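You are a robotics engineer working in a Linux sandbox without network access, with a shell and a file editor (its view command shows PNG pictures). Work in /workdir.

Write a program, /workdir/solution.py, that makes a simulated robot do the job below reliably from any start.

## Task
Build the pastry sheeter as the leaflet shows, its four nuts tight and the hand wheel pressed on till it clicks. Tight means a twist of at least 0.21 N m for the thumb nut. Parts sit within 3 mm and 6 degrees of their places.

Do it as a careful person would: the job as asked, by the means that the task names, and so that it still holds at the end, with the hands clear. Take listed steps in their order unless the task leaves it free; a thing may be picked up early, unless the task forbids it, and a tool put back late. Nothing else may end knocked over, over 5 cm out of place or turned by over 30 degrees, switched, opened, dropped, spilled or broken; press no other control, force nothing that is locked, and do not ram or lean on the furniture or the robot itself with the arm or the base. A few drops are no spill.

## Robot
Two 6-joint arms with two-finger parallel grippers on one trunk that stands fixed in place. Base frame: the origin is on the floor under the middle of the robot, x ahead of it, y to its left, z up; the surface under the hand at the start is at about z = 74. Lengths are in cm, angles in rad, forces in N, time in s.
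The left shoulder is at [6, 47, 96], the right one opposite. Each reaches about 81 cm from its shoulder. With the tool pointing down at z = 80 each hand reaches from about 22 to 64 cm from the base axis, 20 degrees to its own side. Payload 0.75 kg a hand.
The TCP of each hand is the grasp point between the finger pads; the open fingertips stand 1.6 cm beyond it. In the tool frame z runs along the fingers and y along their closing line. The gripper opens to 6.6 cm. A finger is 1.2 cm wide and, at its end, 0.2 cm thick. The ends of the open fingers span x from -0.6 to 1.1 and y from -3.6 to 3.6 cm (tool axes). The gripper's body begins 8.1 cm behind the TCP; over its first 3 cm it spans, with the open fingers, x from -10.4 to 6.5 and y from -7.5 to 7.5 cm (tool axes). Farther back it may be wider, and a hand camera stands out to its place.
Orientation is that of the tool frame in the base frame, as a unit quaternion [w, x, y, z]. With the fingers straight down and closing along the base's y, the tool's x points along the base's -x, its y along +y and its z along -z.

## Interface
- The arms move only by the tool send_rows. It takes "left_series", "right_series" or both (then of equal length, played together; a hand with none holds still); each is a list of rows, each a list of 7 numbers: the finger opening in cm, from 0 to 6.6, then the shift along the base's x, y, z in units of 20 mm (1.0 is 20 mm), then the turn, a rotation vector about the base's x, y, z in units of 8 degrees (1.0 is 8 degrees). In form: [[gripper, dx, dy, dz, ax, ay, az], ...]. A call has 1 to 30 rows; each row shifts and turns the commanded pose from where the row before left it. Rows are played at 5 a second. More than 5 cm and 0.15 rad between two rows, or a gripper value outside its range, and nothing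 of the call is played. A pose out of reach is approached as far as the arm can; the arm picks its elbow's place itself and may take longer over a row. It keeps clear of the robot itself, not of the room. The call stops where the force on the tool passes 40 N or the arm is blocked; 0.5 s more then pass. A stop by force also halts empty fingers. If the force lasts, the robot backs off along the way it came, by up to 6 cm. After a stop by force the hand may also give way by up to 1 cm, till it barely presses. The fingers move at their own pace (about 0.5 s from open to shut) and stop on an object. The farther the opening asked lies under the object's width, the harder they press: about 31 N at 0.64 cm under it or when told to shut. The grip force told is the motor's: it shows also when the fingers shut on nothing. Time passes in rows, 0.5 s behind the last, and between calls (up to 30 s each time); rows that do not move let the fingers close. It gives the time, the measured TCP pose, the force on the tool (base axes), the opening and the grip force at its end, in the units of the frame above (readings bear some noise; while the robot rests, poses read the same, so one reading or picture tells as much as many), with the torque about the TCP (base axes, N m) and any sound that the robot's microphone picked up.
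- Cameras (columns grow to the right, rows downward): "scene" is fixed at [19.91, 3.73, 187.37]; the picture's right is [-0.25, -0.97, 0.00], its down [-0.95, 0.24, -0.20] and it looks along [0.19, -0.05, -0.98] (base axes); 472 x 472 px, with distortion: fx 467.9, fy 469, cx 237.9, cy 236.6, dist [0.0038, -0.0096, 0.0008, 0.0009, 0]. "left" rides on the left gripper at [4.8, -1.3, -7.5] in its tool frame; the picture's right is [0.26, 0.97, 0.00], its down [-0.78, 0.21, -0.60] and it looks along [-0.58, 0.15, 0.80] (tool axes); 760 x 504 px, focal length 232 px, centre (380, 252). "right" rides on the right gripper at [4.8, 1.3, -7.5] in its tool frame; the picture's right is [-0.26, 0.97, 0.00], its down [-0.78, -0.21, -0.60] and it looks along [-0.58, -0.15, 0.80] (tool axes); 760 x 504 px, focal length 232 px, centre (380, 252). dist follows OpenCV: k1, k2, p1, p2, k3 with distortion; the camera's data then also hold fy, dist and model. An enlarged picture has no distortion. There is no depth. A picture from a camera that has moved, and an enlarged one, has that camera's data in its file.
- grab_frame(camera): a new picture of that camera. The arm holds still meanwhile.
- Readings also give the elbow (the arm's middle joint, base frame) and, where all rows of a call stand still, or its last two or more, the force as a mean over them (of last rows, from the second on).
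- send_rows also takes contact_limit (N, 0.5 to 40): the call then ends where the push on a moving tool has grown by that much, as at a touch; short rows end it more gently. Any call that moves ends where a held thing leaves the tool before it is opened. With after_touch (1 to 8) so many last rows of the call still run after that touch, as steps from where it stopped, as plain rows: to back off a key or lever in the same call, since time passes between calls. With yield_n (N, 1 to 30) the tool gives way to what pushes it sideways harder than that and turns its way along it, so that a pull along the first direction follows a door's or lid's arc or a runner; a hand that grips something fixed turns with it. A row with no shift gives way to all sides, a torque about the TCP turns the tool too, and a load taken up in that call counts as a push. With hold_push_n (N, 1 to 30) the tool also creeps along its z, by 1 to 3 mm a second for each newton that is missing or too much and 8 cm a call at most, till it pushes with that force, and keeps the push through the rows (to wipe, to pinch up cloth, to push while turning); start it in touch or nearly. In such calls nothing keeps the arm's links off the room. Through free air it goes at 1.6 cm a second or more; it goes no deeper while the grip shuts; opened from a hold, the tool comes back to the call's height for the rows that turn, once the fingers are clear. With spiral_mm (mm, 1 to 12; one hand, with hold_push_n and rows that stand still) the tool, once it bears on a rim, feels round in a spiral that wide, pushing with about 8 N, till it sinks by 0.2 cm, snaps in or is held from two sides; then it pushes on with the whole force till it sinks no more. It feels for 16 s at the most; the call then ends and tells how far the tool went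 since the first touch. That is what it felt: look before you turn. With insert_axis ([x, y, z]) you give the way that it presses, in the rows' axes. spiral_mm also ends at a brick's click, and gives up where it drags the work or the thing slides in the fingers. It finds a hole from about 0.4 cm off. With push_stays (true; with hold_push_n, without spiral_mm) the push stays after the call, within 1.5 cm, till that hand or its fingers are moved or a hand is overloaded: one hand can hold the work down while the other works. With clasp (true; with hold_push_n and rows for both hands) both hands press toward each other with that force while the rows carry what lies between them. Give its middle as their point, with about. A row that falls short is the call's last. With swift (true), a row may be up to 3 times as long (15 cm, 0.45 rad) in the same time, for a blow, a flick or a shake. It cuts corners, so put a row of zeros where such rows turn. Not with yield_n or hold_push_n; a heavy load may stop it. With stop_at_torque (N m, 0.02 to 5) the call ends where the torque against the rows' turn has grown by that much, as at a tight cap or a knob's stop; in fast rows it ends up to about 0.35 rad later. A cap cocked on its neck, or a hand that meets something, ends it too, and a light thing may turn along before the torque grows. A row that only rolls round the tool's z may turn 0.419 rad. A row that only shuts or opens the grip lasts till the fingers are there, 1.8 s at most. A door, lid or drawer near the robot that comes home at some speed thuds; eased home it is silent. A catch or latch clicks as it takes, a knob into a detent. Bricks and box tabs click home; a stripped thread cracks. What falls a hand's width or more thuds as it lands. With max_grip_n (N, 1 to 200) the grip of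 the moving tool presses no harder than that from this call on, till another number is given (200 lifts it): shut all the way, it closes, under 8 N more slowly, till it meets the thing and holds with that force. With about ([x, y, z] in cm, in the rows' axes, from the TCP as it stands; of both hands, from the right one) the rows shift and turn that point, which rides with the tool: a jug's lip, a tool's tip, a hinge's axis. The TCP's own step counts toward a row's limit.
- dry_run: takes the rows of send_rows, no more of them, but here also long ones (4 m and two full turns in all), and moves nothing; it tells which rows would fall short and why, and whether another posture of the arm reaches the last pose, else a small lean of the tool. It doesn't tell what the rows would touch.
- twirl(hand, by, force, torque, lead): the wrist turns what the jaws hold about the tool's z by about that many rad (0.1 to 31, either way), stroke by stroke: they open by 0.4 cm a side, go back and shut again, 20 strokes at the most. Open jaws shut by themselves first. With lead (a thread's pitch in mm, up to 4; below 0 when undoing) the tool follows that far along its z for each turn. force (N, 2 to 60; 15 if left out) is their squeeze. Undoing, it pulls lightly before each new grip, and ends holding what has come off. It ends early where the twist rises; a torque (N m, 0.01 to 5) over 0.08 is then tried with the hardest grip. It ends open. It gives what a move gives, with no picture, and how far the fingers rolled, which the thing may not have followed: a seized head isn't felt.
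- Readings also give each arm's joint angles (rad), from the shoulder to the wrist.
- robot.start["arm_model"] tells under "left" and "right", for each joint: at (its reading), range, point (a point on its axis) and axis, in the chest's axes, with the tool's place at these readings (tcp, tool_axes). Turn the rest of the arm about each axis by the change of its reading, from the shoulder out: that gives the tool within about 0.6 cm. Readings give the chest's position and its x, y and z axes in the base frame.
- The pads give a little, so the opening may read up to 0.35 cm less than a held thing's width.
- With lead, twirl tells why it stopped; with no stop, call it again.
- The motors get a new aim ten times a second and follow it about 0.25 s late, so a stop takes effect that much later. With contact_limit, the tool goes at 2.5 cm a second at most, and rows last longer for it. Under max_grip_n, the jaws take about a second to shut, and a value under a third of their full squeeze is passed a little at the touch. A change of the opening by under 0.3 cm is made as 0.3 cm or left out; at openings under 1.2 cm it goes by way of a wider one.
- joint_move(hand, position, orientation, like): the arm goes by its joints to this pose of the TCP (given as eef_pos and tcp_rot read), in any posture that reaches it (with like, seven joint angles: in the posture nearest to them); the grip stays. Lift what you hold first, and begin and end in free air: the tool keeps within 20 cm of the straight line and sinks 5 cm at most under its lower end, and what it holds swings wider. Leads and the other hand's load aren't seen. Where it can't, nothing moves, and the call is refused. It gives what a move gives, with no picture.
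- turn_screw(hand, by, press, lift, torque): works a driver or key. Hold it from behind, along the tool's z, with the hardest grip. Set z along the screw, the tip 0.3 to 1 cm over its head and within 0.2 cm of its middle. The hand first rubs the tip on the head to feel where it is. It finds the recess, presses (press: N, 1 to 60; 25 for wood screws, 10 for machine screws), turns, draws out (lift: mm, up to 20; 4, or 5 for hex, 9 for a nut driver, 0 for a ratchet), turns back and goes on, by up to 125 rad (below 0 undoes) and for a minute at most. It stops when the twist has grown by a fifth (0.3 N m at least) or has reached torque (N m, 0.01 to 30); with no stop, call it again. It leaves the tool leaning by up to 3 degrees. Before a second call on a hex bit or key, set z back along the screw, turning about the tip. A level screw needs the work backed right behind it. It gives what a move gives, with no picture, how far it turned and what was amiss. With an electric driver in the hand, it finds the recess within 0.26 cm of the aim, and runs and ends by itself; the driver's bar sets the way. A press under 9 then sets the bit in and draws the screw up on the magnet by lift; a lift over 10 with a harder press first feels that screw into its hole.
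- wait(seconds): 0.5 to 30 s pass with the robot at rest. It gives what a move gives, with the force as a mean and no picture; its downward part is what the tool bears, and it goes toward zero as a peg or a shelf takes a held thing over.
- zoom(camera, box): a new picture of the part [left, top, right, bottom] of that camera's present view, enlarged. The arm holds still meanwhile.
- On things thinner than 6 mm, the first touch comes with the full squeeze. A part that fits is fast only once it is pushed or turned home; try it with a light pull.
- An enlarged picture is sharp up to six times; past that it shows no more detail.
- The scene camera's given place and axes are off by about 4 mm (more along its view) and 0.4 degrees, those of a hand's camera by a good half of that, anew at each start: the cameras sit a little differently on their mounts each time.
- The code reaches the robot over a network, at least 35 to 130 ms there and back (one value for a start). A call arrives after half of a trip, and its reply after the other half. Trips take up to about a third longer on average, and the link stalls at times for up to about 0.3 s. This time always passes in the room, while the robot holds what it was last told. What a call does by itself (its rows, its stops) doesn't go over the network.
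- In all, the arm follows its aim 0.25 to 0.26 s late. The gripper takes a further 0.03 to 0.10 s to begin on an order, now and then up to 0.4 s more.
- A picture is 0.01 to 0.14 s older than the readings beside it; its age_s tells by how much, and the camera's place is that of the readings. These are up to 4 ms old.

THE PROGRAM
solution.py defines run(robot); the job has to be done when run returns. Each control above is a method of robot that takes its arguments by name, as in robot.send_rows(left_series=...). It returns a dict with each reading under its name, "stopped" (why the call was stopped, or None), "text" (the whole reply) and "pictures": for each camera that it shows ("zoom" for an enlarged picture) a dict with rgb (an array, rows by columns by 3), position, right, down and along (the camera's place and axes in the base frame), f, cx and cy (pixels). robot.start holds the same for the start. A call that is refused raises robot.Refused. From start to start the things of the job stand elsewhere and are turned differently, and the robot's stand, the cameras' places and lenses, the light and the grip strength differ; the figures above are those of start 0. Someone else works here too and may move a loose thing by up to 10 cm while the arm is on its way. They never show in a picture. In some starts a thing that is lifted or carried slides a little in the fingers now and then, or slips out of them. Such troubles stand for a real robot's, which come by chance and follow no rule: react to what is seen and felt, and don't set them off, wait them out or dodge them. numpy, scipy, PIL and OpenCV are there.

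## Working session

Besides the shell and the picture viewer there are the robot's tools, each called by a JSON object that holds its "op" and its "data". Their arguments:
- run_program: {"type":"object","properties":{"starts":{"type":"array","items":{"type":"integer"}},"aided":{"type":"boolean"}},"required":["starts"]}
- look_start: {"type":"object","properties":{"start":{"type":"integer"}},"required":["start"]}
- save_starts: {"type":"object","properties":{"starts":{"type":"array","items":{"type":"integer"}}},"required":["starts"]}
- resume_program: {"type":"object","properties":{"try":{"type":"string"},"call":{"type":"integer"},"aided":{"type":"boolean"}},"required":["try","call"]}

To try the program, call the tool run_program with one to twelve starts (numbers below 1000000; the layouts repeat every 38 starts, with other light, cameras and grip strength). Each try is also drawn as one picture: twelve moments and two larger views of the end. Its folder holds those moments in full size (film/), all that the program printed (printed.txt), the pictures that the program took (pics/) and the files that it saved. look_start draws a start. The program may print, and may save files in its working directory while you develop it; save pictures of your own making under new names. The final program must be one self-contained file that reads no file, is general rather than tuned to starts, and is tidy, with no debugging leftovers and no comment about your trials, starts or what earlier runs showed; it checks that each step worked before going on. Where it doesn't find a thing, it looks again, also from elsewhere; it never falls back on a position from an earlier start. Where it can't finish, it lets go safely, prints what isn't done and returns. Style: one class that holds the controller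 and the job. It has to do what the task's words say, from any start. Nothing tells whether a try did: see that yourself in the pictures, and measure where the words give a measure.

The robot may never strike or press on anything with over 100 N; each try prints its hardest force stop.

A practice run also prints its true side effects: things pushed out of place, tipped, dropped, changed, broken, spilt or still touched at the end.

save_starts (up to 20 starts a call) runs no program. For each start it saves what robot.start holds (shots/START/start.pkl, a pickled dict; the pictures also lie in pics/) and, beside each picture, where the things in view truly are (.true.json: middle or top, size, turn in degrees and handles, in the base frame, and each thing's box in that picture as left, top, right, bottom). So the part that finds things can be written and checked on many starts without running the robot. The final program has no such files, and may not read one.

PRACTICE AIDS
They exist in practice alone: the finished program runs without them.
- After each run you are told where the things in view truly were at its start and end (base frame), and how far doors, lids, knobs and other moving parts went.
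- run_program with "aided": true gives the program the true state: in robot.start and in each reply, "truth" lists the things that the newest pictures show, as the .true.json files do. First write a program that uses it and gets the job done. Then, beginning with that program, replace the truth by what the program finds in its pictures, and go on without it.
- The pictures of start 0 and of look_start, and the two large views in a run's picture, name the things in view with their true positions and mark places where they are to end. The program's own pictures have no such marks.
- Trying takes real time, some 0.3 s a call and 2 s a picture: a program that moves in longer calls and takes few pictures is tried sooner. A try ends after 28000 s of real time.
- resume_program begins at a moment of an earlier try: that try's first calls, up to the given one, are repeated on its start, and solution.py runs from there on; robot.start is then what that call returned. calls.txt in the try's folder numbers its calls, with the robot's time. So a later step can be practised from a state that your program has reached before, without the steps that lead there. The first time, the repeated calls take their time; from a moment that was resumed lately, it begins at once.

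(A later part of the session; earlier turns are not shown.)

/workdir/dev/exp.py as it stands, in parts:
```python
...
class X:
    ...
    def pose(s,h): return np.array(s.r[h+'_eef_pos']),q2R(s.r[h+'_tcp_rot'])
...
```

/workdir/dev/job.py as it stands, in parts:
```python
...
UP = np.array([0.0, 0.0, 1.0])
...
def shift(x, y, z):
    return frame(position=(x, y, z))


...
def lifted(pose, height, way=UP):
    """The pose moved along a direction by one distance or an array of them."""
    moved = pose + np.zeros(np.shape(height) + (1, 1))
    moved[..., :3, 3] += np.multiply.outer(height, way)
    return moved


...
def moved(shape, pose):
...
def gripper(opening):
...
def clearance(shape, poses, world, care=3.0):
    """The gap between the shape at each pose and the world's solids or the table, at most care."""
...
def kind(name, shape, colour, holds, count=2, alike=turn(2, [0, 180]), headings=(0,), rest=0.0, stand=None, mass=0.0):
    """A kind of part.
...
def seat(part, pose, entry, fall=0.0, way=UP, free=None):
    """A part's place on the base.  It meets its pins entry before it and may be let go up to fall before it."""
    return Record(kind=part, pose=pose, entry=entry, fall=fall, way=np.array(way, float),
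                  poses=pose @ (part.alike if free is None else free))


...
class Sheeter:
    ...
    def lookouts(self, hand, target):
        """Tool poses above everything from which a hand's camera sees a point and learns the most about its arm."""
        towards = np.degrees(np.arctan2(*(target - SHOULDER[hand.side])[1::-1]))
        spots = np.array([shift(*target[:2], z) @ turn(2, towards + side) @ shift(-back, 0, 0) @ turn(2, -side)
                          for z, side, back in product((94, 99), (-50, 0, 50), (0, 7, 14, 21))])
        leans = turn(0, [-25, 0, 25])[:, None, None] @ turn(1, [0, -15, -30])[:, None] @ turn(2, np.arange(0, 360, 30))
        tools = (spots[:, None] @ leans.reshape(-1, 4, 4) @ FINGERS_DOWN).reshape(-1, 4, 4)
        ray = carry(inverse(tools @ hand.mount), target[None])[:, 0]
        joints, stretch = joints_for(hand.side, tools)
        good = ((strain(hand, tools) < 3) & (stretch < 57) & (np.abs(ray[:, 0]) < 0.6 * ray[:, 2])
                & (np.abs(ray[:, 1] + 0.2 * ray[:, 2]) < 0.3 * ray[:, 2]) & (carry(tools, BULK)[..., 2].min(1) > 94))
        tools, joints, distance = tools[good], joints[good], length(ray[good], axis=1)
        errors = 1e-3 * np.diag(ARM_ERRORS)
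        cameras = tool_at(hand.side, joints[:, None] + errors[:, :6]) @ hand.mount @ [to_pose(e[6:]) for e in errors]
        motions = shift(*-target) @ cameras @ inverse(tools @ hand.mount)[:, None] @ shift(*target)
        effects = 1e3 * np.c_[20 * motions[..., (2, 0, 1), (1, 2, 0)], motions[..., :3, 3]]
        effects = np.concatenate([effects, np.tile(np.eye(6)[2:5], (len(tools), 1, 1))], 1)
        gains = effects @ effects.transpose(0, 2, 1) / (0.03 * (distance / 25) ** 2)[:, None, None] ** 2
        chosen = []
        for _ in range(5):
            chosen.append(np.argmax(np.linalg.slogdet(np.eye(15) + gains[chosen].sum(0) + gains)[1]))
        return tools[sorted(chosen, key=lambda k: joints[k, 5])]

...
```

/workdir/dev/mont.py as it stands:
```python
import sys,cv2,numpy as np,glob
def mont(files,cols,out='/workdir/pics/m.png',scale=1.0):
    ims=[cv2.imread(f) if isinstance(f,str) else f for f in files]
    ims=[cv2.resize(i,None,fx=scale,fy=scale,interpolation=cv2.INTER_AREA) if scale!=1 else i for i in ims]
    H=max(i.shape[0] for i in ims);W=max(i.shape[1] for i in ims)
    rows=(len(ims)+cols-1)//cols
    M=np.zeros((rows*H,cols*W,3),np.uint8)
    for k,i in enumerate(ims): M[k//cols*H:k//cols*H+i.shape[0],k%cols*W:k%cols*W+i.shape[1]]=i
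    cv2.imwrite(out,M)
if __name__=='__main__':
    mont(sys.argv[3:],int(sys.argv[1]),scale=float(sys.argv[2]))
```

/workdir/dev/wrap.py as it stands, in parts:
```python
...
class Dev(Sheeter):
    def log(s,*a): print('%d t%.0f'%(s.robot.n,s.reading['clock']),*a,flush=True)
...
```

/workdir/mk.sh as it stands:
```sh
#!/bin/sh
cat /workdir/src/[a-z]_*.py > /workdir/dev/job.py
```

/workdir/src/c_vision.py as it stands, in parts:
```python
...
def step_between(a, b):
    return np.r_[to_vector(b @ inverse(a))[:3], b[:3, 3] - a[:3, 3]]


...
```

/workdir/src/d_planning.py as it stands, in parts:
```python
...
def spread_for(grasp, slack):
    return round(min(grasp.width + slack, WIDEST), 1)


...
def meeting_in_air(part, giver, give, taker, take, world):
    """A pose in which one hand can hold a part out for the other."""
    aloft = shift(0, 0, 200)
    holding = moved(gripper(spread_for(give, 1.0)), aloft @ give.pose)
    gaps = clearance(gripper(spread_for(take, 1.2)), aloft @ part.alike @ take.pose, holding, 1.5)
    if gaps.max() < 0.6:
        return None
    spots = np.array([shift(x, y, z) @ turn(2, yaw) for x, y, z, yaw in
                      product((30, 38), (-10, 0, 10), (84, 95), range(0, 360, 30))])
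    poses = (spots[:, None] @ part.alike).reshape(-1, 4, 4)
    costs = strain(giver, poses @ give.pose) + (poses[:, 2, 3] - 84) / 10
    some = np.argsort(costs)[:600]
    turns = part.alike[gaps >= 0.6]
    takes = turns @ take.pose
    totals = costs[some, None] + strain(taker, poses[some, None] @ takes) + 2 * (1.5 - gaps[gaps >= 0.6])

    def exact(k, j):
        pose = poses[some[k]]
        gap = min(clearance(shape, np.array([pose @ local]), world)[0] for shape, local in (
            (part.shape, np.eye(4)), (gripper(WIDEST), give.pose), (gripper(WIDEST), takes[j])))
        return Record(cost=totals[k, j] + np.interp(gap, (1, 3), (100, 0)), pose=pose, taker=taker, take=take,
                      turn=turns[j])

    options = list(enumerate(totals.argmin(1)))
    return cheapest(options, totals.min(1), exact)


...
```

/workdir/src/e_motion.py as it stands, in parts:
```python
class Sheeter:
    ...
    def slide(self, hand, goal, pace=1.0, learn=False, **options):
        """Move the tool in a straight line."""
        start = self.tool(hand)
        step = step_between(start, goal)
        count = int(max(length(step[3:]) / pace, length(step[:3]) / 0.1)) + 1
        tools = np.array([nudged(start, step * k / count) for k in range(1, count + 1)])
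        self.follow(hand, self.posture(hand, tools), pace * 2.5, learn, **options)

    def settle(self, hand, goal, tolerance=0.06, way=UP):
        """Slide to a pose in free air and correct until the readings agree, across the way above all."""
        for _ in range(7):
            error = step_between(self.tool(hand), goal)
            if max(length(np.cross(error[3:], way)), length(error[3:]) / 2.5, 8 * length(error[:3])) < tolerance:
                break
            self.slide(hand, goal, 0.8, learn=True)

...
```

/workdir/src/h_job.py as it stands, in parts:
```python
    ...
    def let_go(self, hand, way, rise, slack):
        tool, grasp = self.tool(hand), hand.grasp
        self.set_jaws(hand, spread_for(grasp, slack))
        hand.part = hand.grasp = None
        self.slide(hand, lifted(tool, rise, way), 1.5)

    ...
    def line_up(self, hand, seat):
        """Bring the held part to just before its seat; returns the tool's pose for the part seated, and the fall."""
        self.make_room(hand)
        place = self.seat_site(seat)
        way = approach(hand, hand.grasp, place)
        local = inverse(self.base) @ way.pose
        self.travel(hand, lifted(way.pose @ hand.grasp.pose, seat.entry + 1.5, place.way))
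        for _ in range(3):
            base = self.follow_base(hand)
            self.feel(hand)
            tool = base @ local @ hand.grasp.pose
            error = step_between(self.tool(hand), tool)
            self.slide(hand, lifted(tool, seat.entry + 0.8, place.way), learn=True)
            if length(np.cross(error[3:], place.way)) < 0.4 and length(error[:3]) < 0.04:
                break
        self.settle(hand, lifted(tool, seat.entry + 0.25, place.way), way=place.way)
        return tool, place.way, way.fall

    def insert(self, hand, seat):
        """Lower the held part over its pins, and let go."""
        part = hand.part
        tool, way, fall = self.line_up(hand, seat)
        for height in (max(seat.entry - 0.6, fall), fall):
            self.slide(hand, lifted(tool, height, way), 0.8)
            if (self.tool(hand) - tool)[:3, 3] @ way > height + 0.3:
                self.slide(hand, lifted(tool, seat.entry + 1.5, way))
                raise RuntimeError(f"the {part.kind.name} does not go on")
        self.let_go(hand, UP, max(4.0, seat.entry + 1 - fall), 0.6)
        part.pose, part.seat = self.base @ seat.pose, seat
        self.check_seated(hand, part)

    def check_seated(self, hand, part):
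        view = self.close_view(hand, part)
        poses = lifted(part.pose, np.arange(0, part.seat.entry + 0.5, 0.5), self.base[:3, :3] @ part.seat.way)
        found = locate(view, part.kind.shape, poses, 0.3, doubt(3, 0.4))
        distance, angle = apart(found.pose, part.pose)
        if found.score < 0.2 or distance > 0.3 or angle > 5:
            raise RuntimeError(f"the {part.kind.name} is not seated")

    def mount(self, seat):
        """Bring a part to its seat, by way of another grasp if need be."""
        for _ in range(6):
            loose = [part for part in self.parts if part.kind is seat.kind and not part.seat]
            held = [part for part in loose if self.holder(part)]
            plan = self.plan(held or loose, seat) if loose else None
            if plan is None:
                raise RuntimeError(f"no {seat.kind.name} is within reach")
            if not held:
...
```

{"op": "run_program", "data": {"starts": [19,5]}}

```text
start 19: the program ran to its end; ended at 270 s after 196 calls; force stops 0; side effects: sh guide1 is still touched; picture: runs/016_start19/film.png
truly, at the start (base frame, cm): sheeter base middle [42.0, -2.5, 81.1], turned -90.0 degrees; black bearing block middle [26.8, -15.0, 76.1], turned -61.0 degrees; black bearing block middle [28.0, -40.4, 76.1], turned -9.0 degrees; red bearing block middle [27.9, -23.6, 76.2], turned -54.0 degrees; red bearing block middle [27.5, -31.0, 76.2], turned -109.0 degrees; white bearing block middle [56.5, -18.9, 75.2], turned -176.0 degrees; white bearing block middle [36.7, -40.8, 75.2], turned -23.0 degrees; long-axle roller middle [28.0, 26.9, 77.0], turned 178.0 degrees; short-axle roller middle [35.6, 28.1, 77.0], turned 178.0 degrees; steel dough bed middle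 [44.5, 23.5, 75.4], turned -78.0 degrees; yellow dough guide middle [46.5, -39.1, 74.9], turned -61.0 degrees; steel dough bed middle [53.4, 25.3, 75.4], turned -78.0 degrees; yellow dough guide middle [50.0, -23.5, 74.9], turned 179.0 degrees; bridge plate middle [39.3, -25.0, 75.5], turned 90.0 degrees; thumb nut middle [42.2, 12.2, 74.7], turned 115.0 degrees; thumb nut middle [26.7, 11.3, 74.7], turned -45.0 degrees
truly, at the end (base frame, cm): sheeter base middle [42.0, -2.5, 81.1], turned -90.0 degrees; black bearing block middle [26.8, -15.0, 76.1], turned -61.0 degrees; black bearing block middle [28.0, -40.4, 76.1], turned -9.0 degrees; red bearing block middle [27.9, -23.6, 76.2], turned -54.0 degrees; red bearing block middle [27.5, -31.0, 76.2], turned -109.0 degrees; white bearing block middle [56.5, -18.9, 75.2], turned -176.0 degrees; white bearing block middle [36.7, -40.8, 75.2], turned -23.0 degrees; long-axle roller middle [28.0, 26.9, 77.0], turned 178.0 degrees; short-axle roller middle [35.6, 28.1, 77.0], turned 178.0 degrees; steel dough bed middle [36.4, -2.4, 81.2], turned 90.0 degrees; yellow dough guide middle [36.5, -8.6, 82.4], turned 90.0 degrees; steel dough bed middle [47.4, -2.5, 81.2], turned -90.0 degrees; yellow dough guide middle [36.7, 3.4, 85.1], turned -90.0 degrees; bridge plate middle [39.3, -25.0, 75.5], turned 90.0 degrees; thumb nut middle [42.2, 12.2, 74.7], turned 115.0 degrees; thumb nut middle [26.7, 11.3, 74.7], turned -45.0 degrees

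start 5: the program ran to its end; ended at 114 s after 63 calls; force stops 1, the hardest at 40 N; side effects: sh bed0 is still touched; picture: runs/016_start5/film.png
truly, at the start (base frame, cm): sheeter base middle [42.0, -17.5, 81.1], turned -90.0 degrees; black bearing block middle [56.6, -29.9, 76.1], turned -155.0 degrees; black bearing block middle [27.0, -42.1, 76.1], turned -73.0 degrees; red bearing block middle [37.2, -31.5, 76.2], turned -89.0 degrees; red bearing block middle [25.0, -30.5, 76.2], turned 132.0 degrees; white bearing block middle [31.4, -50.4, 75.2], turned 179.0 degrees; white bearing block middle [27.8, -58.7, 75.2], turned -93.0 degrees; long-axle roller middle [26.6, 11.1, 77.0], turned 177.0 degrees; short-axle roller middle [34.3, 12.2, 77.0], turned 177.0 degrees; steel dough bed middle [45.6, 10.6, 75.4], turned -80.0 degrees; yellow dough guide middle [57.6, -38.3, 74.9], turned 85.0 degrees; steel dough bed middle [54.5, 12.1, 75.4], turned -80.0 degrees; yellow dough guide middle [64.4, -45.0, 74.9], turned 27.0 degrees; bridge plate middle [40.5, -45.0, 75.5], turned -90.0 degrees; thumb nut middle [29.6, -5.0, 74.7], turned 128.0 degrees; thumb nut middle [50.7, -1.1, 74.7], turned 69.0 degrees
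truly, at the end (base frame, cm): sheeter base middle [42.0, -17.5, 81.1], turned -90.0 degrees; black bearing block middle [56.6, -29.9, 76.1], turned -155.0 degrees; black bearing block middle [27.0, -42.1, 76.1], turned -73.0 degrees; red bearing block middle [37.2, -31.5, 76.2], turned -89.0 degrees; red bearing block middle [25.0, -30.5, 76.2], turned 132.0 degrees; white bearing block middle [31.4, -50.4, 75.2], turned 179.0 degrees; white bearing block middle [27.8, -58.7, 75.2], turned -93.0 degrees; long-axle roller middle [26.6, 11.1, 77.0], turned 177.0 degrees; short-axle roller middle [34.3, 12.2, 77.0], turned 177.0 degrees; steel dough bed middle [30.4, 11.9, 83.3], turned -87.0 degrees; yellow dough guide middle [57.6, -38.3, 74.9], turned 85.0 degrees; steel dough bed middle [54.5, 12.1, 75.4], turned -80.0 degrees; yellow dough guide middle [64.4, -45.0, 74.9], turned 27.0 degrees; bridge plate middle [40.5, -45.0, 75.5], turned -90.0 degrees; thumb nut middle [29.6, -5.0, 74.7], turned 128.0 degrees; thumb nut middle [50.7, -1.1, 74.7], turned 69.0 degrees
```

```bash
cd /workdir && cat runs/016_start5/log.txt | cut -c1-170 | tail -32; echo; tail -n +14 runs/016_start19/log.txt | cut -c1-150 | grep -v "sight\b" | tail -100
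```

```text
    try: s.mount(seat); break
         ~~~~~~~^^^^^^
  File "/workdir/dev/wrap.py", line 81, in mount
    save(s,'s%d'%[x is seat for x in SEATS].index(True)); return super().mount(seat)
                                                                 ~~~~~~~~~~~~~^^^^^^
  File "/workdir/dev/job.py", line 1385, in mount
    self.pick(plan.meeting.taker, plan.part, plan.part.pose @ plan.meeting.turn, plan.meeting.take)
    ~~~~~~~~~^^^^^^^^^^^^^^^^^^^^^^^^^^^^^^^^^^^^^^^^^^^^^^^^^^^^^^^^^^^^^^^^^^^^^^^^^^^^^^^^^^^^^^
  File "/workdir/dev/job.py", line 1294, in pick
    self.settle(hand, lifted(tool, 2.0, way), 0.12)
    ~~~~~~~~~~~^^^^^^^^^^^^^^^^^^^^^^^^^^^^^^^^^^^^
  File "/workdir/dev/wrap.py", line 73, in settle
    n=s.robot.n; super().settle(hand,goal,*a,**k); print('    %d settle %d %s'%(s.robot.n,s.robot.n-n,vec(goal,s.tool(hand))))
                 ~~~~~~~~~~~~~~^^^^^^^^^^^^^^^^^^
  File "/workdir/dev/job.py", line 905, in settle
    self.slide(hand, goal, 0.8, learn=True)
    ~~~~~~~~~~^^^^^^^^^^^^^^^^^^^^^^^^^^^^^
  File "/workdir/dev/wrap.py", line 75, in slide
    super().slide(hand,goal,*a,**k)
    ~~~~~~~~~~~~~^^^^^^^^^^^^^^^^^^
  File "/workdir/dev/job.py", line 897, in slide
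    self.follow(hand, self.posture(hand, tools), pace * 2.5, learn, **options)
    ~~~~~~~~~~~^^^^^^^^^^^^^^^^^^^^^^^^^^^^^^^^^^^^^^^^^^^^^^^^^^^^^^^^^^^^^^^
  File "/workdir/dev/job.py", line 887, in follow
    self.send(hand, aims[1:] + [aims[-1]], **options)
    ~~~~~~~~~^^^^^^^^^^^^^^^^^^^^^^^^^^^^^^^^^^^^^^^^
  File "/workdir/dev/wrap.py", line 54, in send
    try: super().send(hand,aims,**k)
         ~~~~~~~~~~~~^^^^^^^^^^^^^^^
  File "/workdir/dev/job.py", line 862, in send
    raise RuntimeError(self.reading["stopped"])
RuntimeError: stopped in row 6 (right hand): the force on the tool passed its limit at 40 N (the readings are from after the stop) (hand on the other arm); the commanded 

    57 sight_base base sc 0.48 n 340 mm[ 0.3 -0.1 -0.4] deg[0.  0.1 0. ]
    58 feel dough bed sc 0.70 n 136 mm[0.3 0.  0. ] deg[0.2 0.4 0.2]
    59 slide [-0.5  0.8 -4.7] F[0. 2. 3.] d58.4
    62 settle 3 mm[ 0.1 -0.1 -0.7] deg[-0.  -0.1  0. ]
    63 slide [ 1.1 -0.3  3.6] F[ 6. -5. 10.] d58.3
    64 slide [-0.7  0.6  2.5] F[ -2.   3. -10.] d58.5
64 t111 TROUBLE the dough bed does not go on
64 t111 plan dough bed 0s cost 4.0 left +1.5/-20 
    66 sight_base base sc 0.47 n 335 mm[ 0.5 -0.  -0.3] deg[0.  0.1 0. ]
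    67 feel dough bed sc 0.69 n 136 mm[ 0. -0.  0.] deg[-0.1 -0.1  0. ]
    68 slide [ 0.1 -0.2  0.4] F[ 2. -2.  4.] d58.4
    72 settle 4 mm[-0.5 -0.   1.2] deg[-0.1 -0.2  0.2]
    73 slide [ 0.5 -0.3  0.3] F[ 7. -7.  4.] d58.3
    74 slide [-0.8  1.   0.6] F[ 24. -24.  -5.] d58.3
    77 check_seated dough bed sc 0.78 n 204 mm[-0.3 -1.1 -0.2] deg[-0.1 -0.2  0.1]
77 t123 plan dough bed 0s cost 2.9 left +0.0/+10 
    82 slide [-1.5 -0.2 -1.2] F[-13.   9.   4.] d47.8
    85 settle 2 mm[-0.1 -0.9  0.9] deg[ 0.2  0.  -0.1]
    86 slide [-0.1  3.1 -1.6] F[-4.  4.  4.] d47.7
    89 settle 3 mm[-0.1  0.5 -1. ] deg[-0.2 -0.1  0.1]
    90 shut 5.73
    91 slide [ 0.5 -0.9  0.7] F[-3.  1. -9.] d47.8
    92 feel dough bed sc 0.73 n 168 mm[-0.2 -1.4  0.4] deg[-0.2 -0.   0. ]
92 t143 plan dough bed 0s cost 0.5 left -0.1/+10 
    95 sight_base base sc 0.36 n 103 mm[-0.2 -0.2 -0.4] deg[ 0.  -0.   0.1]
    96 feel dough bed sc 0.72 n 167 mm[0.1 0.2 0. ] deg[ 0.1 -0.1  0. ]
    97 slide [-0.5  1.4 -4.4] F[-13.  20.  -1.] d55.5
    104 settle 7 mm[ 1.1 -0.4 -0.7] deg[-0.1 -0.2  0.1]
    105 slide [ 1.2 -0.5  5.4] F[  8. -11.  14.] d55.3
    106 slide [-1.6 -0.8  1.3] F[-2.  3. -8.] d55.6
106 t163 TROUBLE the dough bed does not go on
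106 t163 plan dough bed 0s cost 0.5 left -0.1/+9 
    108 sight_base base sc 0.33 n 102 mm[-0.2 -0.3 -0.3] deg[ 0.  -0.   0.1]
    109 feel dough bed sc 0.66 n 168 mm[-0.1  0.   0.1] deg[-0.   0.3 -0. ]
    110 slide [-0.2  0.8 -2.9] F[ 2. -3.  4.] d55.4
    117 settle 7 mm[-0.1 -0.4  0.7] deg[ 0.1  0.2 -0. ]
    118 slide [ 0.1  0.9 -1.2] F[-3.  3.  2.] d55.2
    119 slide [-0.4  1.2  0.7] F[-3.  8.  3.] d55.1
    122 check_seated dough bed sc 0.76 n 177 mm[-1.  -1.3 -0.7] deg[0.2 0.3 0.1]
122 t179 plan dough guide 0s cost 1.2 right +1.5/+0 
    127 slide [-1.   0.4 -0.8] F[6. 1. 5.] d43.1
    129 settle 1 mm[ 0.7 -0.6  0.7] deg[-0.2  0.2 -0.2]
    130 slide [0.3 0.9 1.3] F[5. 0. 5.] d43.0
    134 settle 4 mm[-0.1 -0.9 -0.2] deg[ 0.1 -0.1 -0.1]
    135 shut 1.28
    136 slide [-1.8 -0.5 -2.4] F[ -3.   1. -10.] d43.1
    137 feel dough gui sc 0.72 n 95 mm[-0.1 -1.5  0.6] deg[-0.5 -0.1 -0.9]
137 t200 plan dough guide 0s cost 0.8 right +1.5/+0 
    139 sight_base base sc 0.57 n 265 mm[-0.1 -0.2  0.1] deg[ 0. -0.  0.]
    140 feel dough gui sc 0.77 n 94 mm[ 0.3 -0.1 -0.8] deg[ 0.1 -1.8  0.4]
    141 slide [ 0.2  0.  -1.5] F[12. 17. -4.] d48.7
    148 settle 7 mm[ 1.6 -0.7 -0.5] deg[ 0.1  0.3 -0. ]
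    149 slide [-0.3 -0.4  0.2] F[2. 2. 6.] d48.5
    150 slide [-0.1 -0.2  1.2] F[-7. -6.  3.] d48.4
    153 check_seated dough gui sc 0.83 n 142 mm[-0.4 -0.   0.7] deg[ 0.1 -0.2  0.2]
153 t219 plan dough guide 0s cost 3.3 right +0.0/+10* 
    157 slide [-2.1 -0.2 -0.6] F[4. 2. 5.] d46.7
    160 settle 2 mm[ 0.3 -0.2  0.4] deg[-0.2  0.  -0.2]
    161 slide [ 1.8 -1.2  1.5] F[4. 3. 5.] d46.7
    162 settle 1 mm[-0.4  0.9  1.3] deg[ 0.1 -0.1  0.2]
    163 shut 5.34
    164 slide [-1.9 -0.7 -0.4] F[-1. -2. -9.] d46.7
    165 feel dough gui sc 0.75 n 101 mm[0.4 0.4 0.4] deg[-0.2 -0.1 -0.2]
165 t232 plan dough guide 0s cost 2.1 right +0.0/+10* 
    168 sight_base base sc 0.61 n 374 mm[-1.3  1.8 -0.1] deg[ 0.1  0.  -0. ]
    169 feel dough gui sc 0.71 n 101 mm[-0.2 -0.1 -0.5] deg[ 0.8  0.3 -0. ]
    170 slide [-0.7 -1.6 -0.7] F[-15. -25.  -1.] d56.8
    171 settle 1 mm[ 0.4  0.4 -0.3] deg[ 0.1 -0.1  0.1]
    172 slide [1.4 2.1 8.3] F[ 9. 13. 14.] d56.6
    173 slide [ 0.5 -0.5 -1.2] F[-2. -3. -8.] d57.0
173 t248 TROUBLE the dough guide does not go on
173 t248 plan dough guide 0s cost 2.2 right +0.0/+9* 
    175 sight_base base sc 0.60 n 373 mm[-1.7  0.8 -0. ] deg[-0.   0.1 -0. ]
    176 feel dough gui sc 0.71 n 102 mm[-0.1 -0.1 -0.1] deg[ 0.   0.2 -0.1]
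    177 slide [-1.2 -1.  -0.4] F[4. 6. 6.] d56.8
    182 settle 5 mm[0.1 0.6 0.2] deg[-0.1  0.1  0. ]
    183 slide [0.8 0.6 6.5] F[ 8. 10. 14.] d56.6
    184 slide [-1.1  1.7  2. ] F[-3. -4. -9.] d56.9
184 t258 TROUBLE the dough guide does not go on
184 t258 plan dough guide 0s cost 2.2 right +0.0/+9* 
    186 sight_base base sc 0.61 n 398 mm[-1.3  1.8  0. ] deg[ 0.1 -0.  -0. ]
    187 feel dough gui sc 0.71 n 100 mm[-0.1 -0.  -0.1] deg[-0.   0.2 -0.1]
    188 slide [ 0.6 -0.7  0.2] F[-13. -22.   0.] d56.8
    194 settle 6 mm[-0.4 -0.3 -0. ] deg[ 0.1 -0.1  0.1]
    195 slide [0.  1.4 7.3] F[-4. -3. 10.] d56.6
    196 slide [ 0.8 -1.5 -0.3] F[-2. -3. -8.] d56.9
196 t270 TROUBLE the dough guide does not go on
Traceback (most recent call last):
  File "solution.py", line 12, in run
    try: s.mount(seat); break
         ~~~~~~~^^^^^^
  File "/workdir/dev/wrap.py", line 81, in mount
    save(s,'s%d'%[x is seat for x in SEATS].index(True)); return super().mount(seat)
                                                                 ~~~~~~~~~~~~~^^^^^^
  File "/workdir/dev/job.py", line 1387, in mount
    return self.insert(plan.hand, seat)
           ~~~~~~~~~~~^^^^^^^^^^^^^^^^^
  File "/workdir/dev/job.py", line 1359, in insert
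    raise RuntimeError(f"the {part.kind.name} does not go on")
RuntimeError: the dough guide does not go on
```

```bash
cd /workdir && grep -v '^ *\(File\|\^\|~\|self\|s\.\|try\|n=\|super\|raise\|save\)' runs/016_start5/log.txt | cut -c1-170 | tail -22; ls runs/016_start5/ov | tail -4; python dev/mont.py 2 0.8 runs/016_start19/ov/0186_sight_base.jpg runs/016_start19/ov/0187_feel.jpg $(ls runs/016_start5/ov/*.jpg | tail -2)
```

```text
    left [-0.75  0.24 -0.19  1.76 -0.28 -2.38] mm[1.2 0.3 1.3] deg[-0.2  0.  -0. ]
    right [-0.4   0.13  0.04 -0.55  1.13 -0.41] mm[2.2 2.  1.6] deg[-0.1  0.2  0.1]
44 t72 survey brpl(40,-45) dobe(46,10) dobe(55,12) loro(27,13) shro(34,12) hawh(50,-55) rebl(37,-32) rebl(25,-31) blbl(27,-42) blbl(57,-30) whbl(31,-51) whbl(28,-59) dogu
44 t72 plan dough bed 2s cost 17.0 left +1.5/-20 via [30. 10. 84.] +4.5/-20
    46 sight dough bed sc 0.84 n 193 mm[ 0.4  1.3 -1.7] deg[-0.   0.2 -0.2]
    47 slide [-0.7  0.8 -1.7] F[ 3. -1.  4.] d47.6
    48 sight dough bed sc 0.83 n 210 mm[ 0.1  0.3 -0.1] deg[-0.1 -0.  -0. ]
    49 settle 1 mm[ 1.3 -0.5  0.5] deg[ 0.1  0.2 -0.2]
    50 slide [ 0.5 -0.6  0. ] F[-12.   9.   5.] d47.5
    52 settle 2 mm[ 0.4  0.2 -0.1] deg[-0.1  0.2  0.2]
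    53 shut 5.72
    54 slide [ 1.5 -0.7  2.5] F[  5.  -4. -10.] d47.6
    55 feel dough bed sc 0.75 n 206 mm[-0.9 -0.5  1. ] deg[-0.1  0.  -0.1]
55 t99 plan dough bed 0s cost 13.3 left +1.6/-20 via [30. 10. 84.] -4.5/+20
    57 feel dough bed sc 0.72 n 206 mm[-0.  -0.1 -0.2] deg[ 0.   0.1 -0. ]
    60 sight dough bed sc 0.81 n 73 mm[ 4.2  2.1 -1. ] deg[-0.1 -1.4  0.2]
    61 slide [ 6.9  4.5 34.5] F[-10. -27.  19.] d51.3
    62 sight dough bed sc 0.77 n 67 mm[ 6.8 -3.9 -1.4] deg[ 0.6 -0.6  1.1]
   STOP 63 send_rows stopped in row 6 (right hand): the force on the tool passed its limit at 40 N (the readings are from after the
63 t114 TROUBLE stopped in row 6 (right hand): the force on the tool passed its limit at 40 N (the readings are from after the stop) (hand on the other arm); the commande
Traceback (most recent call last):
RuntimeError: stopped in row 6 (right hand): the force on the tool passed its limit at 40 N (the readings are from after the stop) (hand on the other arm); the commanded 
0055_feel.jpg
0057_feel.jpg
0060_sight.jpg
0062_sight.jpg
```

View /workdir/pics/m.png

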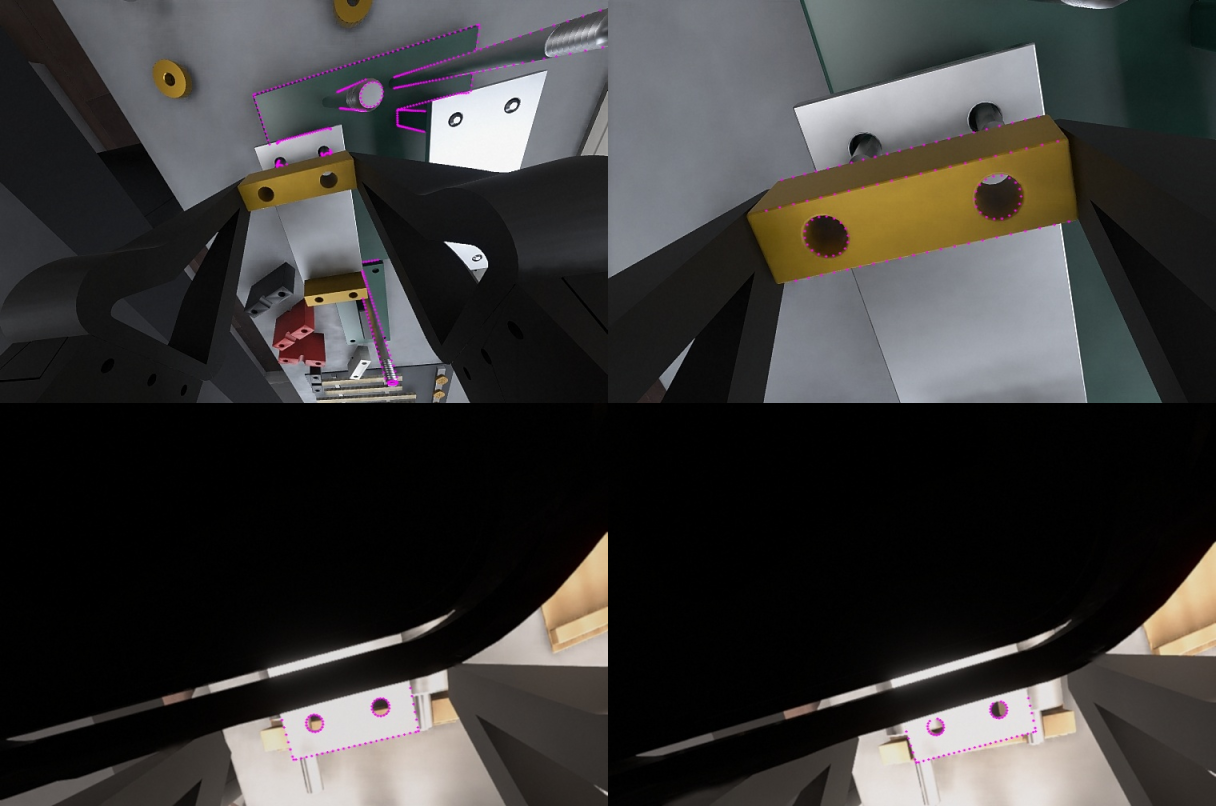

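```bash
cd /workdir && grep -o "stopped in row.*" runs/016_start5/calls.txt | head -2; tail -2 runs/016_start5/calls.txt | cut -c1-300; python - <<'E'
p='src/d_planning.py'; s=open(p).read()
s=s.replace('''    gaps = clearance(gripper(spread_for(take, 1.2)), aloft @ part.alike @ take.pose, holding, 1.5)
    if gaps.max() < 0.6:
        return None
''','''    gaps = np.min([clearance(gripper(spread_for(take, 1.2)), aloft @ part.alike @ take.pose @ shift(0, 0, -back),
                             holding, 2.0) for back in (-5, -2.5, 0, 2.5, 5)[2:]], 0)
    gaps = np.minimum(gaps, np.min([clearance(gripper(spread_for(take, 1.2)), aloft @ part.alike @ take.pose,
                                              moved(holding, shift(*-back * give.pose[:3, 2])), 2.0) for back in (2.5, 5)], 0))
    if gaps.max() < 1.0:
        return None
''')
old=s[s.index("    aloft = shift(0, 0, 200)"):s.index("    if gaps.max() < 1.0:")]
new='''    aloft = shift(0, 0, 200)
    holding = moved(gripper(spread_for(give, 1.2)), aloft @ give.pose)
    parting = [shift(*back * way) for back in (0, 2.5, 5) for way in (give.pose[:3, 2], np.zeros(3))]
    tools = [aloft @ part.alike @ take.pose @ shift(0, 0, -back) for back in (0, 2.5, 5)]
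    tools += [lifted(tools[0], back, give.pose[:3, 2]) for back in (2.5, 5)]
    gaps = np.min([clearance(gripper(spread_for(take, 1.2)), poses, holding, 2.0) for poses in tools], 0)
'''.replace("    parting = [shift(*back * way) for back in (0, 2.5, 5) for way in (give.pose[:3, 2], np.zeros(3))]\n","")
s=s.replace(old,new)
s=s.replace("part.alike[gaps >= 0.6]","part.alike[gaps >= 1.0]").replace("2 * (1.5 - gaps[gaps >= 0.6])","3 * (2.0 - gaps[gaps >= 1.0])")
open(p,'w').write(s)

p='src/e_motion.py'; s=open(p).read()
s=s.replace("tolerance=0.06, way=UP","tolerance=0.08, way=UP").replace("for _ in range(7):\n            error = step_between(self.tool(hand), goal)","for _ in range(5):\n            error = step_between(self.tool(hand), goal)")
open(p,'w').write(s)

p='src/h_job.py'; s=open(p).read()
old=s[s.index("        self.settle(hand, lifted(tool, seat.entry + 0.25"):s.index("        self.let_go(hand, UP, max(4.0")]
new='''        return tool, place.way, way.fall

    def height_over(self, hand, tool, way):
        return (self.tool(hand) - tool)[:3, 3] @ way

    def find_pins(self, hand, tool, way, entry):
        """Touch down at places ever farther from the measured one until the part sinks; returns the better pose."""
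        across = np.linalg.svd(way[None])[2][1:]
        depth = max(entry - 0.7, -0.15)
        for k in range(10):
            aim = shift(*0.11 * np.sqrt(k) * np.array([np.cos(2.4 * k), np.sin(2.4 * k)]) @ across) @ tool
            self.settle(hand, lifted(aim, entry + 0.25, way), way=way)
            self.slide(hand, lifted(aim, depth, way), 0.5)
            if self.height_over(hand, tool, way) < (entry + max(depth, 0)) / 2:
                return shift(*across @ (self.tool(hand) - tool)[:3, 3] @ across) @ tool
            self.slide(hand, lifted(aim, entry + 0.35, way))
        self.slide(hand, lifted(tool, entry + 1.5, way))
        raise RuntimeError(f"the {hand.part.kind.name} does not go on")

    def insert(self, hand, seat):
        """Lower the held part over its pins, and let go."""
        part = hand.part
        tool, way, fall = self.line_up(hand, seat)
        tool = self.find_pins(hand, tool, way, seat.entry)
        while self.height_over(hand, tool, way) > fall + 0.25:
            before = self.height_over(hand, tool, way)
            self.slide(hand, lifted(tool, max(before - 2.0, fall), way), 0.8)
            if self.height_over(hand, tool, way) > before - 0.2:
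                break
        fall = self.height_over(hand, tool, way)
'''
s=s.replace(old,new)
open(p,'w').write(s)
E
./mk.sh; cat >> dev/wrap.py <<'E'
E
cat > dev/lg.sh <<'E'
#!/bin/sh
# compact log: lg.sh run [grep-v pattern] [tail]
grep -v '^ *\(File\|\^\|~\|self\.\|s\.\|try\|n=\|super\|raise\|save\|return\|Traceback\|if k\)' /workdir/runs/$1*/log.txt | grep -v "${2:-ZZZ}" | cut -c1-160 | tail -n ${3:-60}
E
chmod +x dev/lg.sh; python dev/tplan.py 5 19
```

```text
62 112.2 s zoom
63 114.2 s send_rows
5 26s dobe 18 l+0.0/+10 >Ar-4.5/+50 | dobe 18 l+1.5/-20 >Ar-4.5/+40 f0.6 | loro 7 r+0.0/-20 f3.0 | thnu 8 l+0.0/+30 | hawh 8 r+0.0/+30
19 9s dobe 8 l-1.5/+20 | blbl 12 r+0.0/-10 >Tr+0.0/-10 | loro 7 l+0.0/+20 f3.0 | whbl 17 r+0.0/+14 >Tr+0.0/+14 | thnu 12 r+0.0/+30 | hawh 7 r+0.0/+30
```

{"op": "run_program", "data": {"starts": [19,5,14,17]}}

```text
start 19: the program ran to its end; ended at 305 s after 207 calls; force stops 0; side effects: none; picture: runs/017_start19/film.png
truly, at the start (base frame, cm): sheeter base middle [42.0, -2.5, 81.1], turned -90.0 degrees; black bearing block middle [26.8, -15.0, 76.1], turned -61.0 degrees; black bearing block middle [28.0, -40.4, 76.1], turned -9.0 degrees; red bearing block middle [27.9, -23.6, 76.2], turned -54.0 degrees; red bearing block middle [27.5, -31.0, 76.2], turned -109.0 degrees; white bearing block middle [56.5, -18.9, 75.2], turned -176.0 degrees; white bearing block middle [36.7, -40.8, 75.2], turned -23.0 degrees; long-axle roller middle [28.0, 26.9, 77.0], turned 178.0 degrees; short-axle roller middle [35.6, 28.1, 77.0], turned 178.0 degrees; steel dough bed middle [44.5, 23.5, 75.4], turned -78.0 degrees; yellow dough guide middle [46.5, -39.1, 74.9], turned -61.0 degrees; steel dough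 bed middle [53.4, 25.3, 75.4], turned -78.0 degrees; yellow dough guide middle [50.0, -23.5, 74.9], turned 179.0 degrees; bridge plate middle [39.3, -25.0, 75.5], turned 90.0 degrees; thumb nut middle [42.2, 12.2, 74.7], turned 115.0 degrees; thumb nut middle [26.7, 11.3, 74.7], turned -45.0 degrees
truly, at the end (base frame, cm): sheeter base middle [42.0, -2.5, 81.1], turned -90.0 degrees; black bearing block middle [42.0, -11.4, 77.5], turned -90.0 degrees; black bearing block middle [42.1, 6.2, 89.1], turned -90.0 degrees; red bearing block middle [27.9, -23.6, 76.2], turned -54.0 degrees; red bearing block middle [27.5, -31.0, 76.2], turned -109.0 degrees; white bearing block middle [56.5, -18.9, 75.2], turned -176.0 degrees; white bearing block middle [36.7, -40.8, 75.2], turned -23.0 degrees; long-axle roller middle [28.0, 26.9, 77.0], turned 178.0 degrees; short-axle roller middle [35.6, 28.1, 77.0], turned 178.0 degrees; steel dough bed middle [47.5, -2.5, 81.2], turned 90.0 degrees; yellow dough guide middle [36.5, -8.6, 82.4], turned 91.0 degrees; steel dough bed middle [36.4, -2.4, 81.2], turned -90.0 degrees; yellow dough guide middle [36.5, 3.4, 82.4], turned -90.0 degrees; bridge plate middle [39.3, -25.0, 75.5], turned 90.0 degrees; thumb nut middle [42.2, 12.2, 74.7], turned 115.0 degrees; thumb nut middle [26.7, 11.3, 74.7], turned -45.0 degrees

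start 5: the program ran to its end; ended at 140 s after 70 calls; force stops 1, the hardest at 45 N; side effects: sh bed0 is still touched; sh base is still touched; picture: runs/017_start5/film.png
truly, at the start (base frame, cm): sheeter base middle [42.0, -17.5, 81.1], turned -90.0 degrees; black bearing block middle [56.6, -29.9, 76.1], turned -155.0 degrees; black bearing block middle [27.0, -42.1, 76.1], turned -73.0 degrees; red bearing block middle [37.2, -31.5, 76.2], turned -89.0 degrees; red bearing block middle [25.0, -30.5, 76.2], turned 132.0 degrees; white bearing block middle [31.4, -50.4, 75.2], turned 179.0 degrees; white bearing block middle [27.8, -58.7, 75.2], turned -93.0 degrees; long-axle roller middle [26.6, 11.1, 77.0], turned 177.0 degrees; short-axle roller middle [34.3, 12.2, 77.0], turned 177.0 degrees; steel dough bed middle [45.6, 10.6, 75.4], turned -80.0 degrees; yellow dough guide middle [57.6, -38.3, 74.9], turned 85.0 degrees; steel dough bed middle [54.5, 12.1, 75.4], turned -80.0 degrees; yellow dough guide middle [64.4, -45.0, 74.9], turned 27.0 degrees; bridge plate middle [40.5, -45.0, 75.5], turned -90.0 degrees; thumb nut middle [29.6, -5.0, 74.7], turned 128.0 degrees; thumb nut middle [50.7, -1.1, 74.7], turned 69.0 degrees
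truly, at the end (base frame, cm): sheeter base middle [42.0, -17.5, 81.1], turned -90.0 degrees; black bearing block middle [56.6, -29.9, 76.1], turned -155.0 degrees; black bearing block middle [27.0, -42.1, 76.1], turned -73.0 degrees; red bearing block middle [37.2, -31.5, 76.2], turned -89.0 degrees; red bearing block middle [25.0, -30.5, 76.2], turned 132.0 degrees; white bearing block middle [27.8, -58.7, 75.2], turned -93.0 degrees; long-axle roller middle [26.6, 11.1, 77.0], turned 177.0 degrees; short-axle roller middle [34.3, 12.2, 77.0], turned 177.0 degrees; steel dough bed middle [48.5, -18.2, 83.5], turned -97.0 degrees; yellow dough guide middle [57.6, -38.3, 74.9], turned 85.0 degrees; steel dough bed middle [54.5, 12.1, 75.4], turned -80.0 degrees; yellow dough guide middle [64.4, -45.0, 74.9], turned 27.0 degrees; bridge plate middle [40.5, -45.0, 75.5], turned -90.0 degrees; thumb nut middle [29.6, -5.0, 74.7], turned 128.0 degrees; thumb nut middle [50.7, -1.1, 74.7], turned 69.0 degrees; thumb nut middle [57.0, -12.2, 74.7], turned 173.0 degrees

start 14: the program ran to its end; ended at 211 s after 136 calls; force stops 0; side effects: sh guide1 is still touched; picture: runs/017_start14/film.png
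truly, at the start (base frame, cm): sheeter base middle [41.5, 3.1, 81.1], turned -87.0 degrees; black bearing block middle [26.4, -12.0, 76.1], turned -66.0 degrees; black bearing block middle [28.5, -17.5, 76.1], turned -90.0 degrees; red bearing block middle [26.7, -22.4, 76.2], turned -79.0 degrees; red bearing block middle [28.5, -27.5, 76.2], turned -90.0 degrees; white bearing block middle [28.4, -32.6, 75.2], turned -93.0 degrees; white bearing block middle [29.5, -37.1, 75.2], turned -93.0 degrees; long-axle roller middle [27.3, 32.3, 77.0], turned -176.0 degrees; short-axle roller middle [34.8, 34.3, 77.0], turned -176.0 degrees; steel dough bed middle [44.9, 33.5, 75.4], turned -92.0 degrees; yellow dough guide middle [49.2, -15.3, 74.9], turned 15.0 degrees; steel dough bed middle [53.9, 33.3, 75.4], turned -92.0 degrees; yellow dough guide middle [53.2, -12.9, 74.9], turned -177.0 degrees; bridge plate middle [40.7, -21.7, 75.5], turned -92.0 degrees; thumb nut middle [28.0, 11.9, 74.7], turned 152.0 degrees; thumb nut middle [52.7, 18.0, 74.7], turned -82.0 degrees
truly, at the end (base frame, cm): sheeter base middle [41.5, 3.1, 81.1], turned -87.0 degrees; black bearing block middle [26.4, -12.0, 76.1], turned -66.0 degrees; black bearing block middle [28.5, -17.5, 76.1], turned -90.0 degrees; red bearing block middle [26.7, -22.4, 76.2], turned -79.0 degrees; red bearing block middle [28.5, -27.5, 76.2], turned -90.0 degrees; white bearing block middle [28.4, -32.6, 75.2], turned -93.0 degrees; white bearing block middle [29.5, -37.1, 75.2], turned -93.0 degrees; long-axle roller middle [27.3, 32.3, 77.0], turned -176.0 degrees; short-axle roller middle [34.8, 34.3, 77.0], turned -176.0 degrees; steel dough bed middle [46.9, 3.3, 81.2], turned -87.0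 degrees; yellow dough guide middle [36.2, -3.2, 82.4], turned -87.0 degrees; steel dough bed middle [36.1, 2.8, 81.2], turned 93.0 degrees; yellow dough guide middle [54.5, -7.6, 74.9], turned -178.0 degrees; bridge plate middle [40.7, -21.7, 75.5], turned -92.0 degrees; thumb nut middle [28.0, 11.9, 74.7], turned 152.0 degrees; thumb nut middle [52.7, 18.0, 74.7], turned -82.0 degrees

start 17: the program ran to its end; ended at 158 s after 94 calls; force stops 0; side effects: none; picture: runs/017_start17/film.png
truly, at the start (base frame, cm): sheeter base middle [48.6, 2.5, 81.1], turned 96.0 degrees; black bearing block middle [31.0, -12.9, 76.1], turned 103.0 degrees; black bearing block middle [27.0, -17.9, 76.1], turned -83.0 degrees; red bearing block middle [27.7, -22.6, 76.2], turned -98.0 degrees; red bearing block middle [27.6, -28.5, 76.2], turned -86.0 degrees; white bearing block middle [27.8, -32.7, 75.2], turned -94.0 degrees; white bearing block middle [28.2, -38.0, 75.2], turned -74.0 degrees; long-axle roller middle [25.5, 25.6, 77.0], turned -176.0 degrees; short-axle roller middle [33.0, 27.6, 77.0], turned -176.0 degrees; steel dough bed middle [45.8, 30.7, 75.4], turned -90.0 degrees; yellow dough guide middle [32.9, -4.4, 74.9], turned -46.0 degrees; steel dough bed middle [54.8, 30.8, 75.4], turned -90.0 degrees; yellow dough guide middle [52.4, -34.0, 74.9], turned -136.0 degrees; bridge plate middle [39.5, -28.9, 75.5], turned -87.0 degrees; thumb nut middle [27.7, 8.8, 74.7], turned 27.0 degrees; thumb nut middle [31.9, 3.1, 74.7], turned -72.0 degrees
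truly, at the end (base frame, cm): sheeter base middle [48.6, 2.5, 81.1], turned 96.0 degrees; black bearing block middle [31.0, -12.9, 76.1], turned 103.0 degrees; black bearing block middle [27.0, -17.9, 76.1], turned -83.0 degrees; red bearing block middle [27.7, -22.6, 76.2], turned -98.0 degrees; red bearing block middle [27.6, -28.5, 76.2], turned -86.0 degrees; white bearing block middle [27.8, -32.7, 75.2], turned -94.0 degrees; white bearing block middle [28.2, -38.0, 75.2], turned -74.0 degrees; long-axle roller middle [25.5, 25.6, 77.0], turned -176.0 degrees; short-axle roller middle [33.0, 27.6, 77.0], turned -176.0 degrees; steel dough bed middle [43.2, 1.9, 81.2], turned 96.0 degrees; yellow dough guide middle [24.5, 0.3, 74.9], turned -45.0 degrees; steel dough bed middle [54.0, 3.2, 81.2], turned -84.0 degrees; yellow dough guide middle [52.4, -34.0, 74.9], turned -136.0 degrees; bridge plate middle [39.5, -28.9, 75.5], turned -87.0 degrees; thumb nut middle [27.7, 8.8, 74.7], turned 27.0 degrees; thumb nut middle [31.9, 3.1, 74.7], turned -72.0 degrees
```

```bash
cd /workdir; for s in 19 5 14 17; do echo "== $s"; dev/lg.sh 017_start$s ZZZ 16; done
```

```text
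== 19
    189 slide [ 0.7 -0.4  1.5] F[ 1. -5.  5.] d53.7
    192 settle 3 mm[-0.7 -0.5 -1.8] deg[ 0.1 -0.1  0.1]
    193 shut 1.95
    194 slide [ 0.5 -0.6 -1.1] F[ -2.   2. -10.] d53.8
    195 feel black blo sc 0.65 n 166 mm[-0.  -0.4  0.4] deg[0.2 0.1 0.1]
195 t288 plan black block 0s cost 4.3 left +0.0/+10 
    197 sight_base base sc 0.45 n 261 mm[-0.3  0.1  0. ] deg[ 0.  0. -0.]
    198 feel black blo sc 0.55 n 164 mm[ 0.  -0.2 -0. ] deg[-0.1 -0.2 -0.2]
    199 slide [-0.5  0.4 -1.6] F[-9. 13. -1.] d54.7
    201 settle 2 mm[0.  0.1 1.1] deg[-0.2  0.1  0. ]
    202 slide [ 0.5 -0.7  1.5] F[ 3. -4.  5.] d54.3
    203 slide [ 1.5 -0.9 11.4] F[ 2. -3. 20.] d53.9
    204 slide [ 1.5 -0.6 19.8] F[-1. -2. 28.] d53.7
    207 check_seated black blo sc 0.53 n 142 mm[  1.4  -1.2 114.9] deg[-0.3  0.4 -0.2]
207 t305 TROUBLE the black block is not seated
RuntimeError: the black block is not seated
== 5
    54 feel dough bed sc 0.74 n 154 mm[-0.4  0.3  0.1] deg[-0.1  0.2  0. ]
54 t107 plan dough bed 0s cost 15.6 left +0.1/-10 via [30. 10. 84.] -4.5/+50
    56 feel dough bed sc 0.77 n 155 mm[ 0.2 -0.1 -0. ] deg[ 0.1  0.1 -0. ]
    58 sight dough bed sc 0.73 n 219 mm[1.5 0.5 4.7] deg[0.6 0.3 0. ]
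    59 slide [-0.1 -1.  -2.5] F[ -3. -15.   4.] d46.0
    60 sight dough bed sc 0.75 n 225 mm[-0.3 -0.2 -0.2] deg[ 0. -0.  0.]
    61 settle 1 mm[-0.9  0.4  0.3] deg[-0.1 -0.4  0.2]
    62 slide [-0.3  0.5  0.7] F[ -3. -16.   4.] d46.8
    63 settle 1 mm[0.2 0.2 0.3] deg[0.1 0.1 0.4]
    64 shut 5.72
    67 feel dough bed sc 0.70 n 198 mm[ 0.3  0.2 -0. ] deg[-0.1 -0.   0. ]
67 t125 plan dough bed 0s cost 4.7 right -4.5/+50 
   STOP 70 send_rows stopped in row 19 (right hand): the force on the tool passed its limit at 45 N (the readings are from after th
70 t140 TROUBLE stopped in row 19 (right hand): the force on the tool passed its limit at 45 N (the readings are from after the stop); the commanded pose is now
    tool, way, fall = self.line_up(hand, seat)
RuntimeError: stopped in row 19 (right hand): the force on the tool passed its limit at 45 N (the readings are from after the stop); the commanded pose is now t
== 14
    114 feel dough gui sc 0.71 n 100 mm[-0.1  0.1 -0.1] deg[-0.1  0.1 -0.2]
    115 slide [-0.9 -1.2 -1. ] F[2. 2. 5.] d54.0
    118 settle 3 mm[ 0.6  0.2 -1. ] deg[ 0.  -0.1  0.1]
    119 slide [-0.5 -0.3 -1.4] F[2. 2. 6.] d53.7
    120 slide [ 0.2 -0.3  0.4] F[3. 5. 9.] d53.6
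    123 check_seated dough gui sc 0.74 n 142 mm[-1.1  0.1  0. ] deg[0.  0.1 0.1]
123 t190 plan dough guide 0s cost 5.6 right +0.0/+30* 
    126 sight dough gui sc 0.31 n 136 mm[ 23.5 -11.8  -1.3] deg[-0.   0.1 -0.6]
    127 slide [-2.1 -0.3 -1.5] F[-14. -14.   4.] d53.5
    128 sight dough gui sc 0.26 n 136 mm[-0.1 -0.2  0. ] deg[ 0.2  0.1 -0.6]
    129 settle 1 mm[ 0.6 -0.2 -0.5] deg[ 0.1  0.1 -0.3]
    130 slide [ 6.2  4.2 11.4] F[1. 2. 9.] d53.7
    135 settle 5 mm[-12.5   3.1 -12. ] deg[-0.8 -1.4  0.7]
    136 shut 0.00
136 t211 TROUBLE the fingers missed the dough guide
RuntimeError: the fingers missed the dough guide
== 17
    77 sight_base base sc 0.46 n 191 mm[-0.2  0.4 -0.1] deg[-0. -0.  0.]
    78 feel dough bed sc 0.65 n 149 mm[ 0.4 -0.  -2.6] deg[-0.4 -3.3  0.1]
    79 slide [-0.3  0.2 -3.2] F[ 29. -22.  -4.] d58.2
    80 sight_base base sc 0.48 n 191 mm[-0.   0.3 -0. ] deg[-0. -0.  0.]
    81 feel dough bed sc 0.65 n 148 mm[-0.2 -0.   0.1] deg[ 0.1 -0.3 -0.1]
    82 slide [ 0.   0.9 -1.7] F[ 26. -19.  -4.] d58.1
    83 settle 1 mm[ 1.   0.4 -1.1] deg[ 0.1 -0.1  0.1]
    84 slide [-0.5  0.4 -0.3] F[-6.  3.  2.] d58.0
    85 slide [-0.6 -0.   1. ] F[ 3. -1.  4.] d57.8
    88 check_seated dough bed sc 0.78 n 183 mm[ 0.7  1.  -0. ] deg[-0.3 -0.1  0.2]
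88 t142 plan dough guide 0s cost 5.9 left +0.0/+20* 
    92 sight dough gui sc 0.74 n 141 mm[ 11.4 -36.8  -0.8] deg[-0.4  0.2  0.3]
    93 slide [-0.1  0.2 -1.4] F[  8. -17.  -8.] d48.1
    94 sight dough gui sc 0.02 n 130 mm[ 0.4 -1.9 -0.2] deg[ 0.   0.  -2.2]
94 t158 TROUBLE the dough guide is not where it was
RuntimeError: the dough guide is not where it was
```

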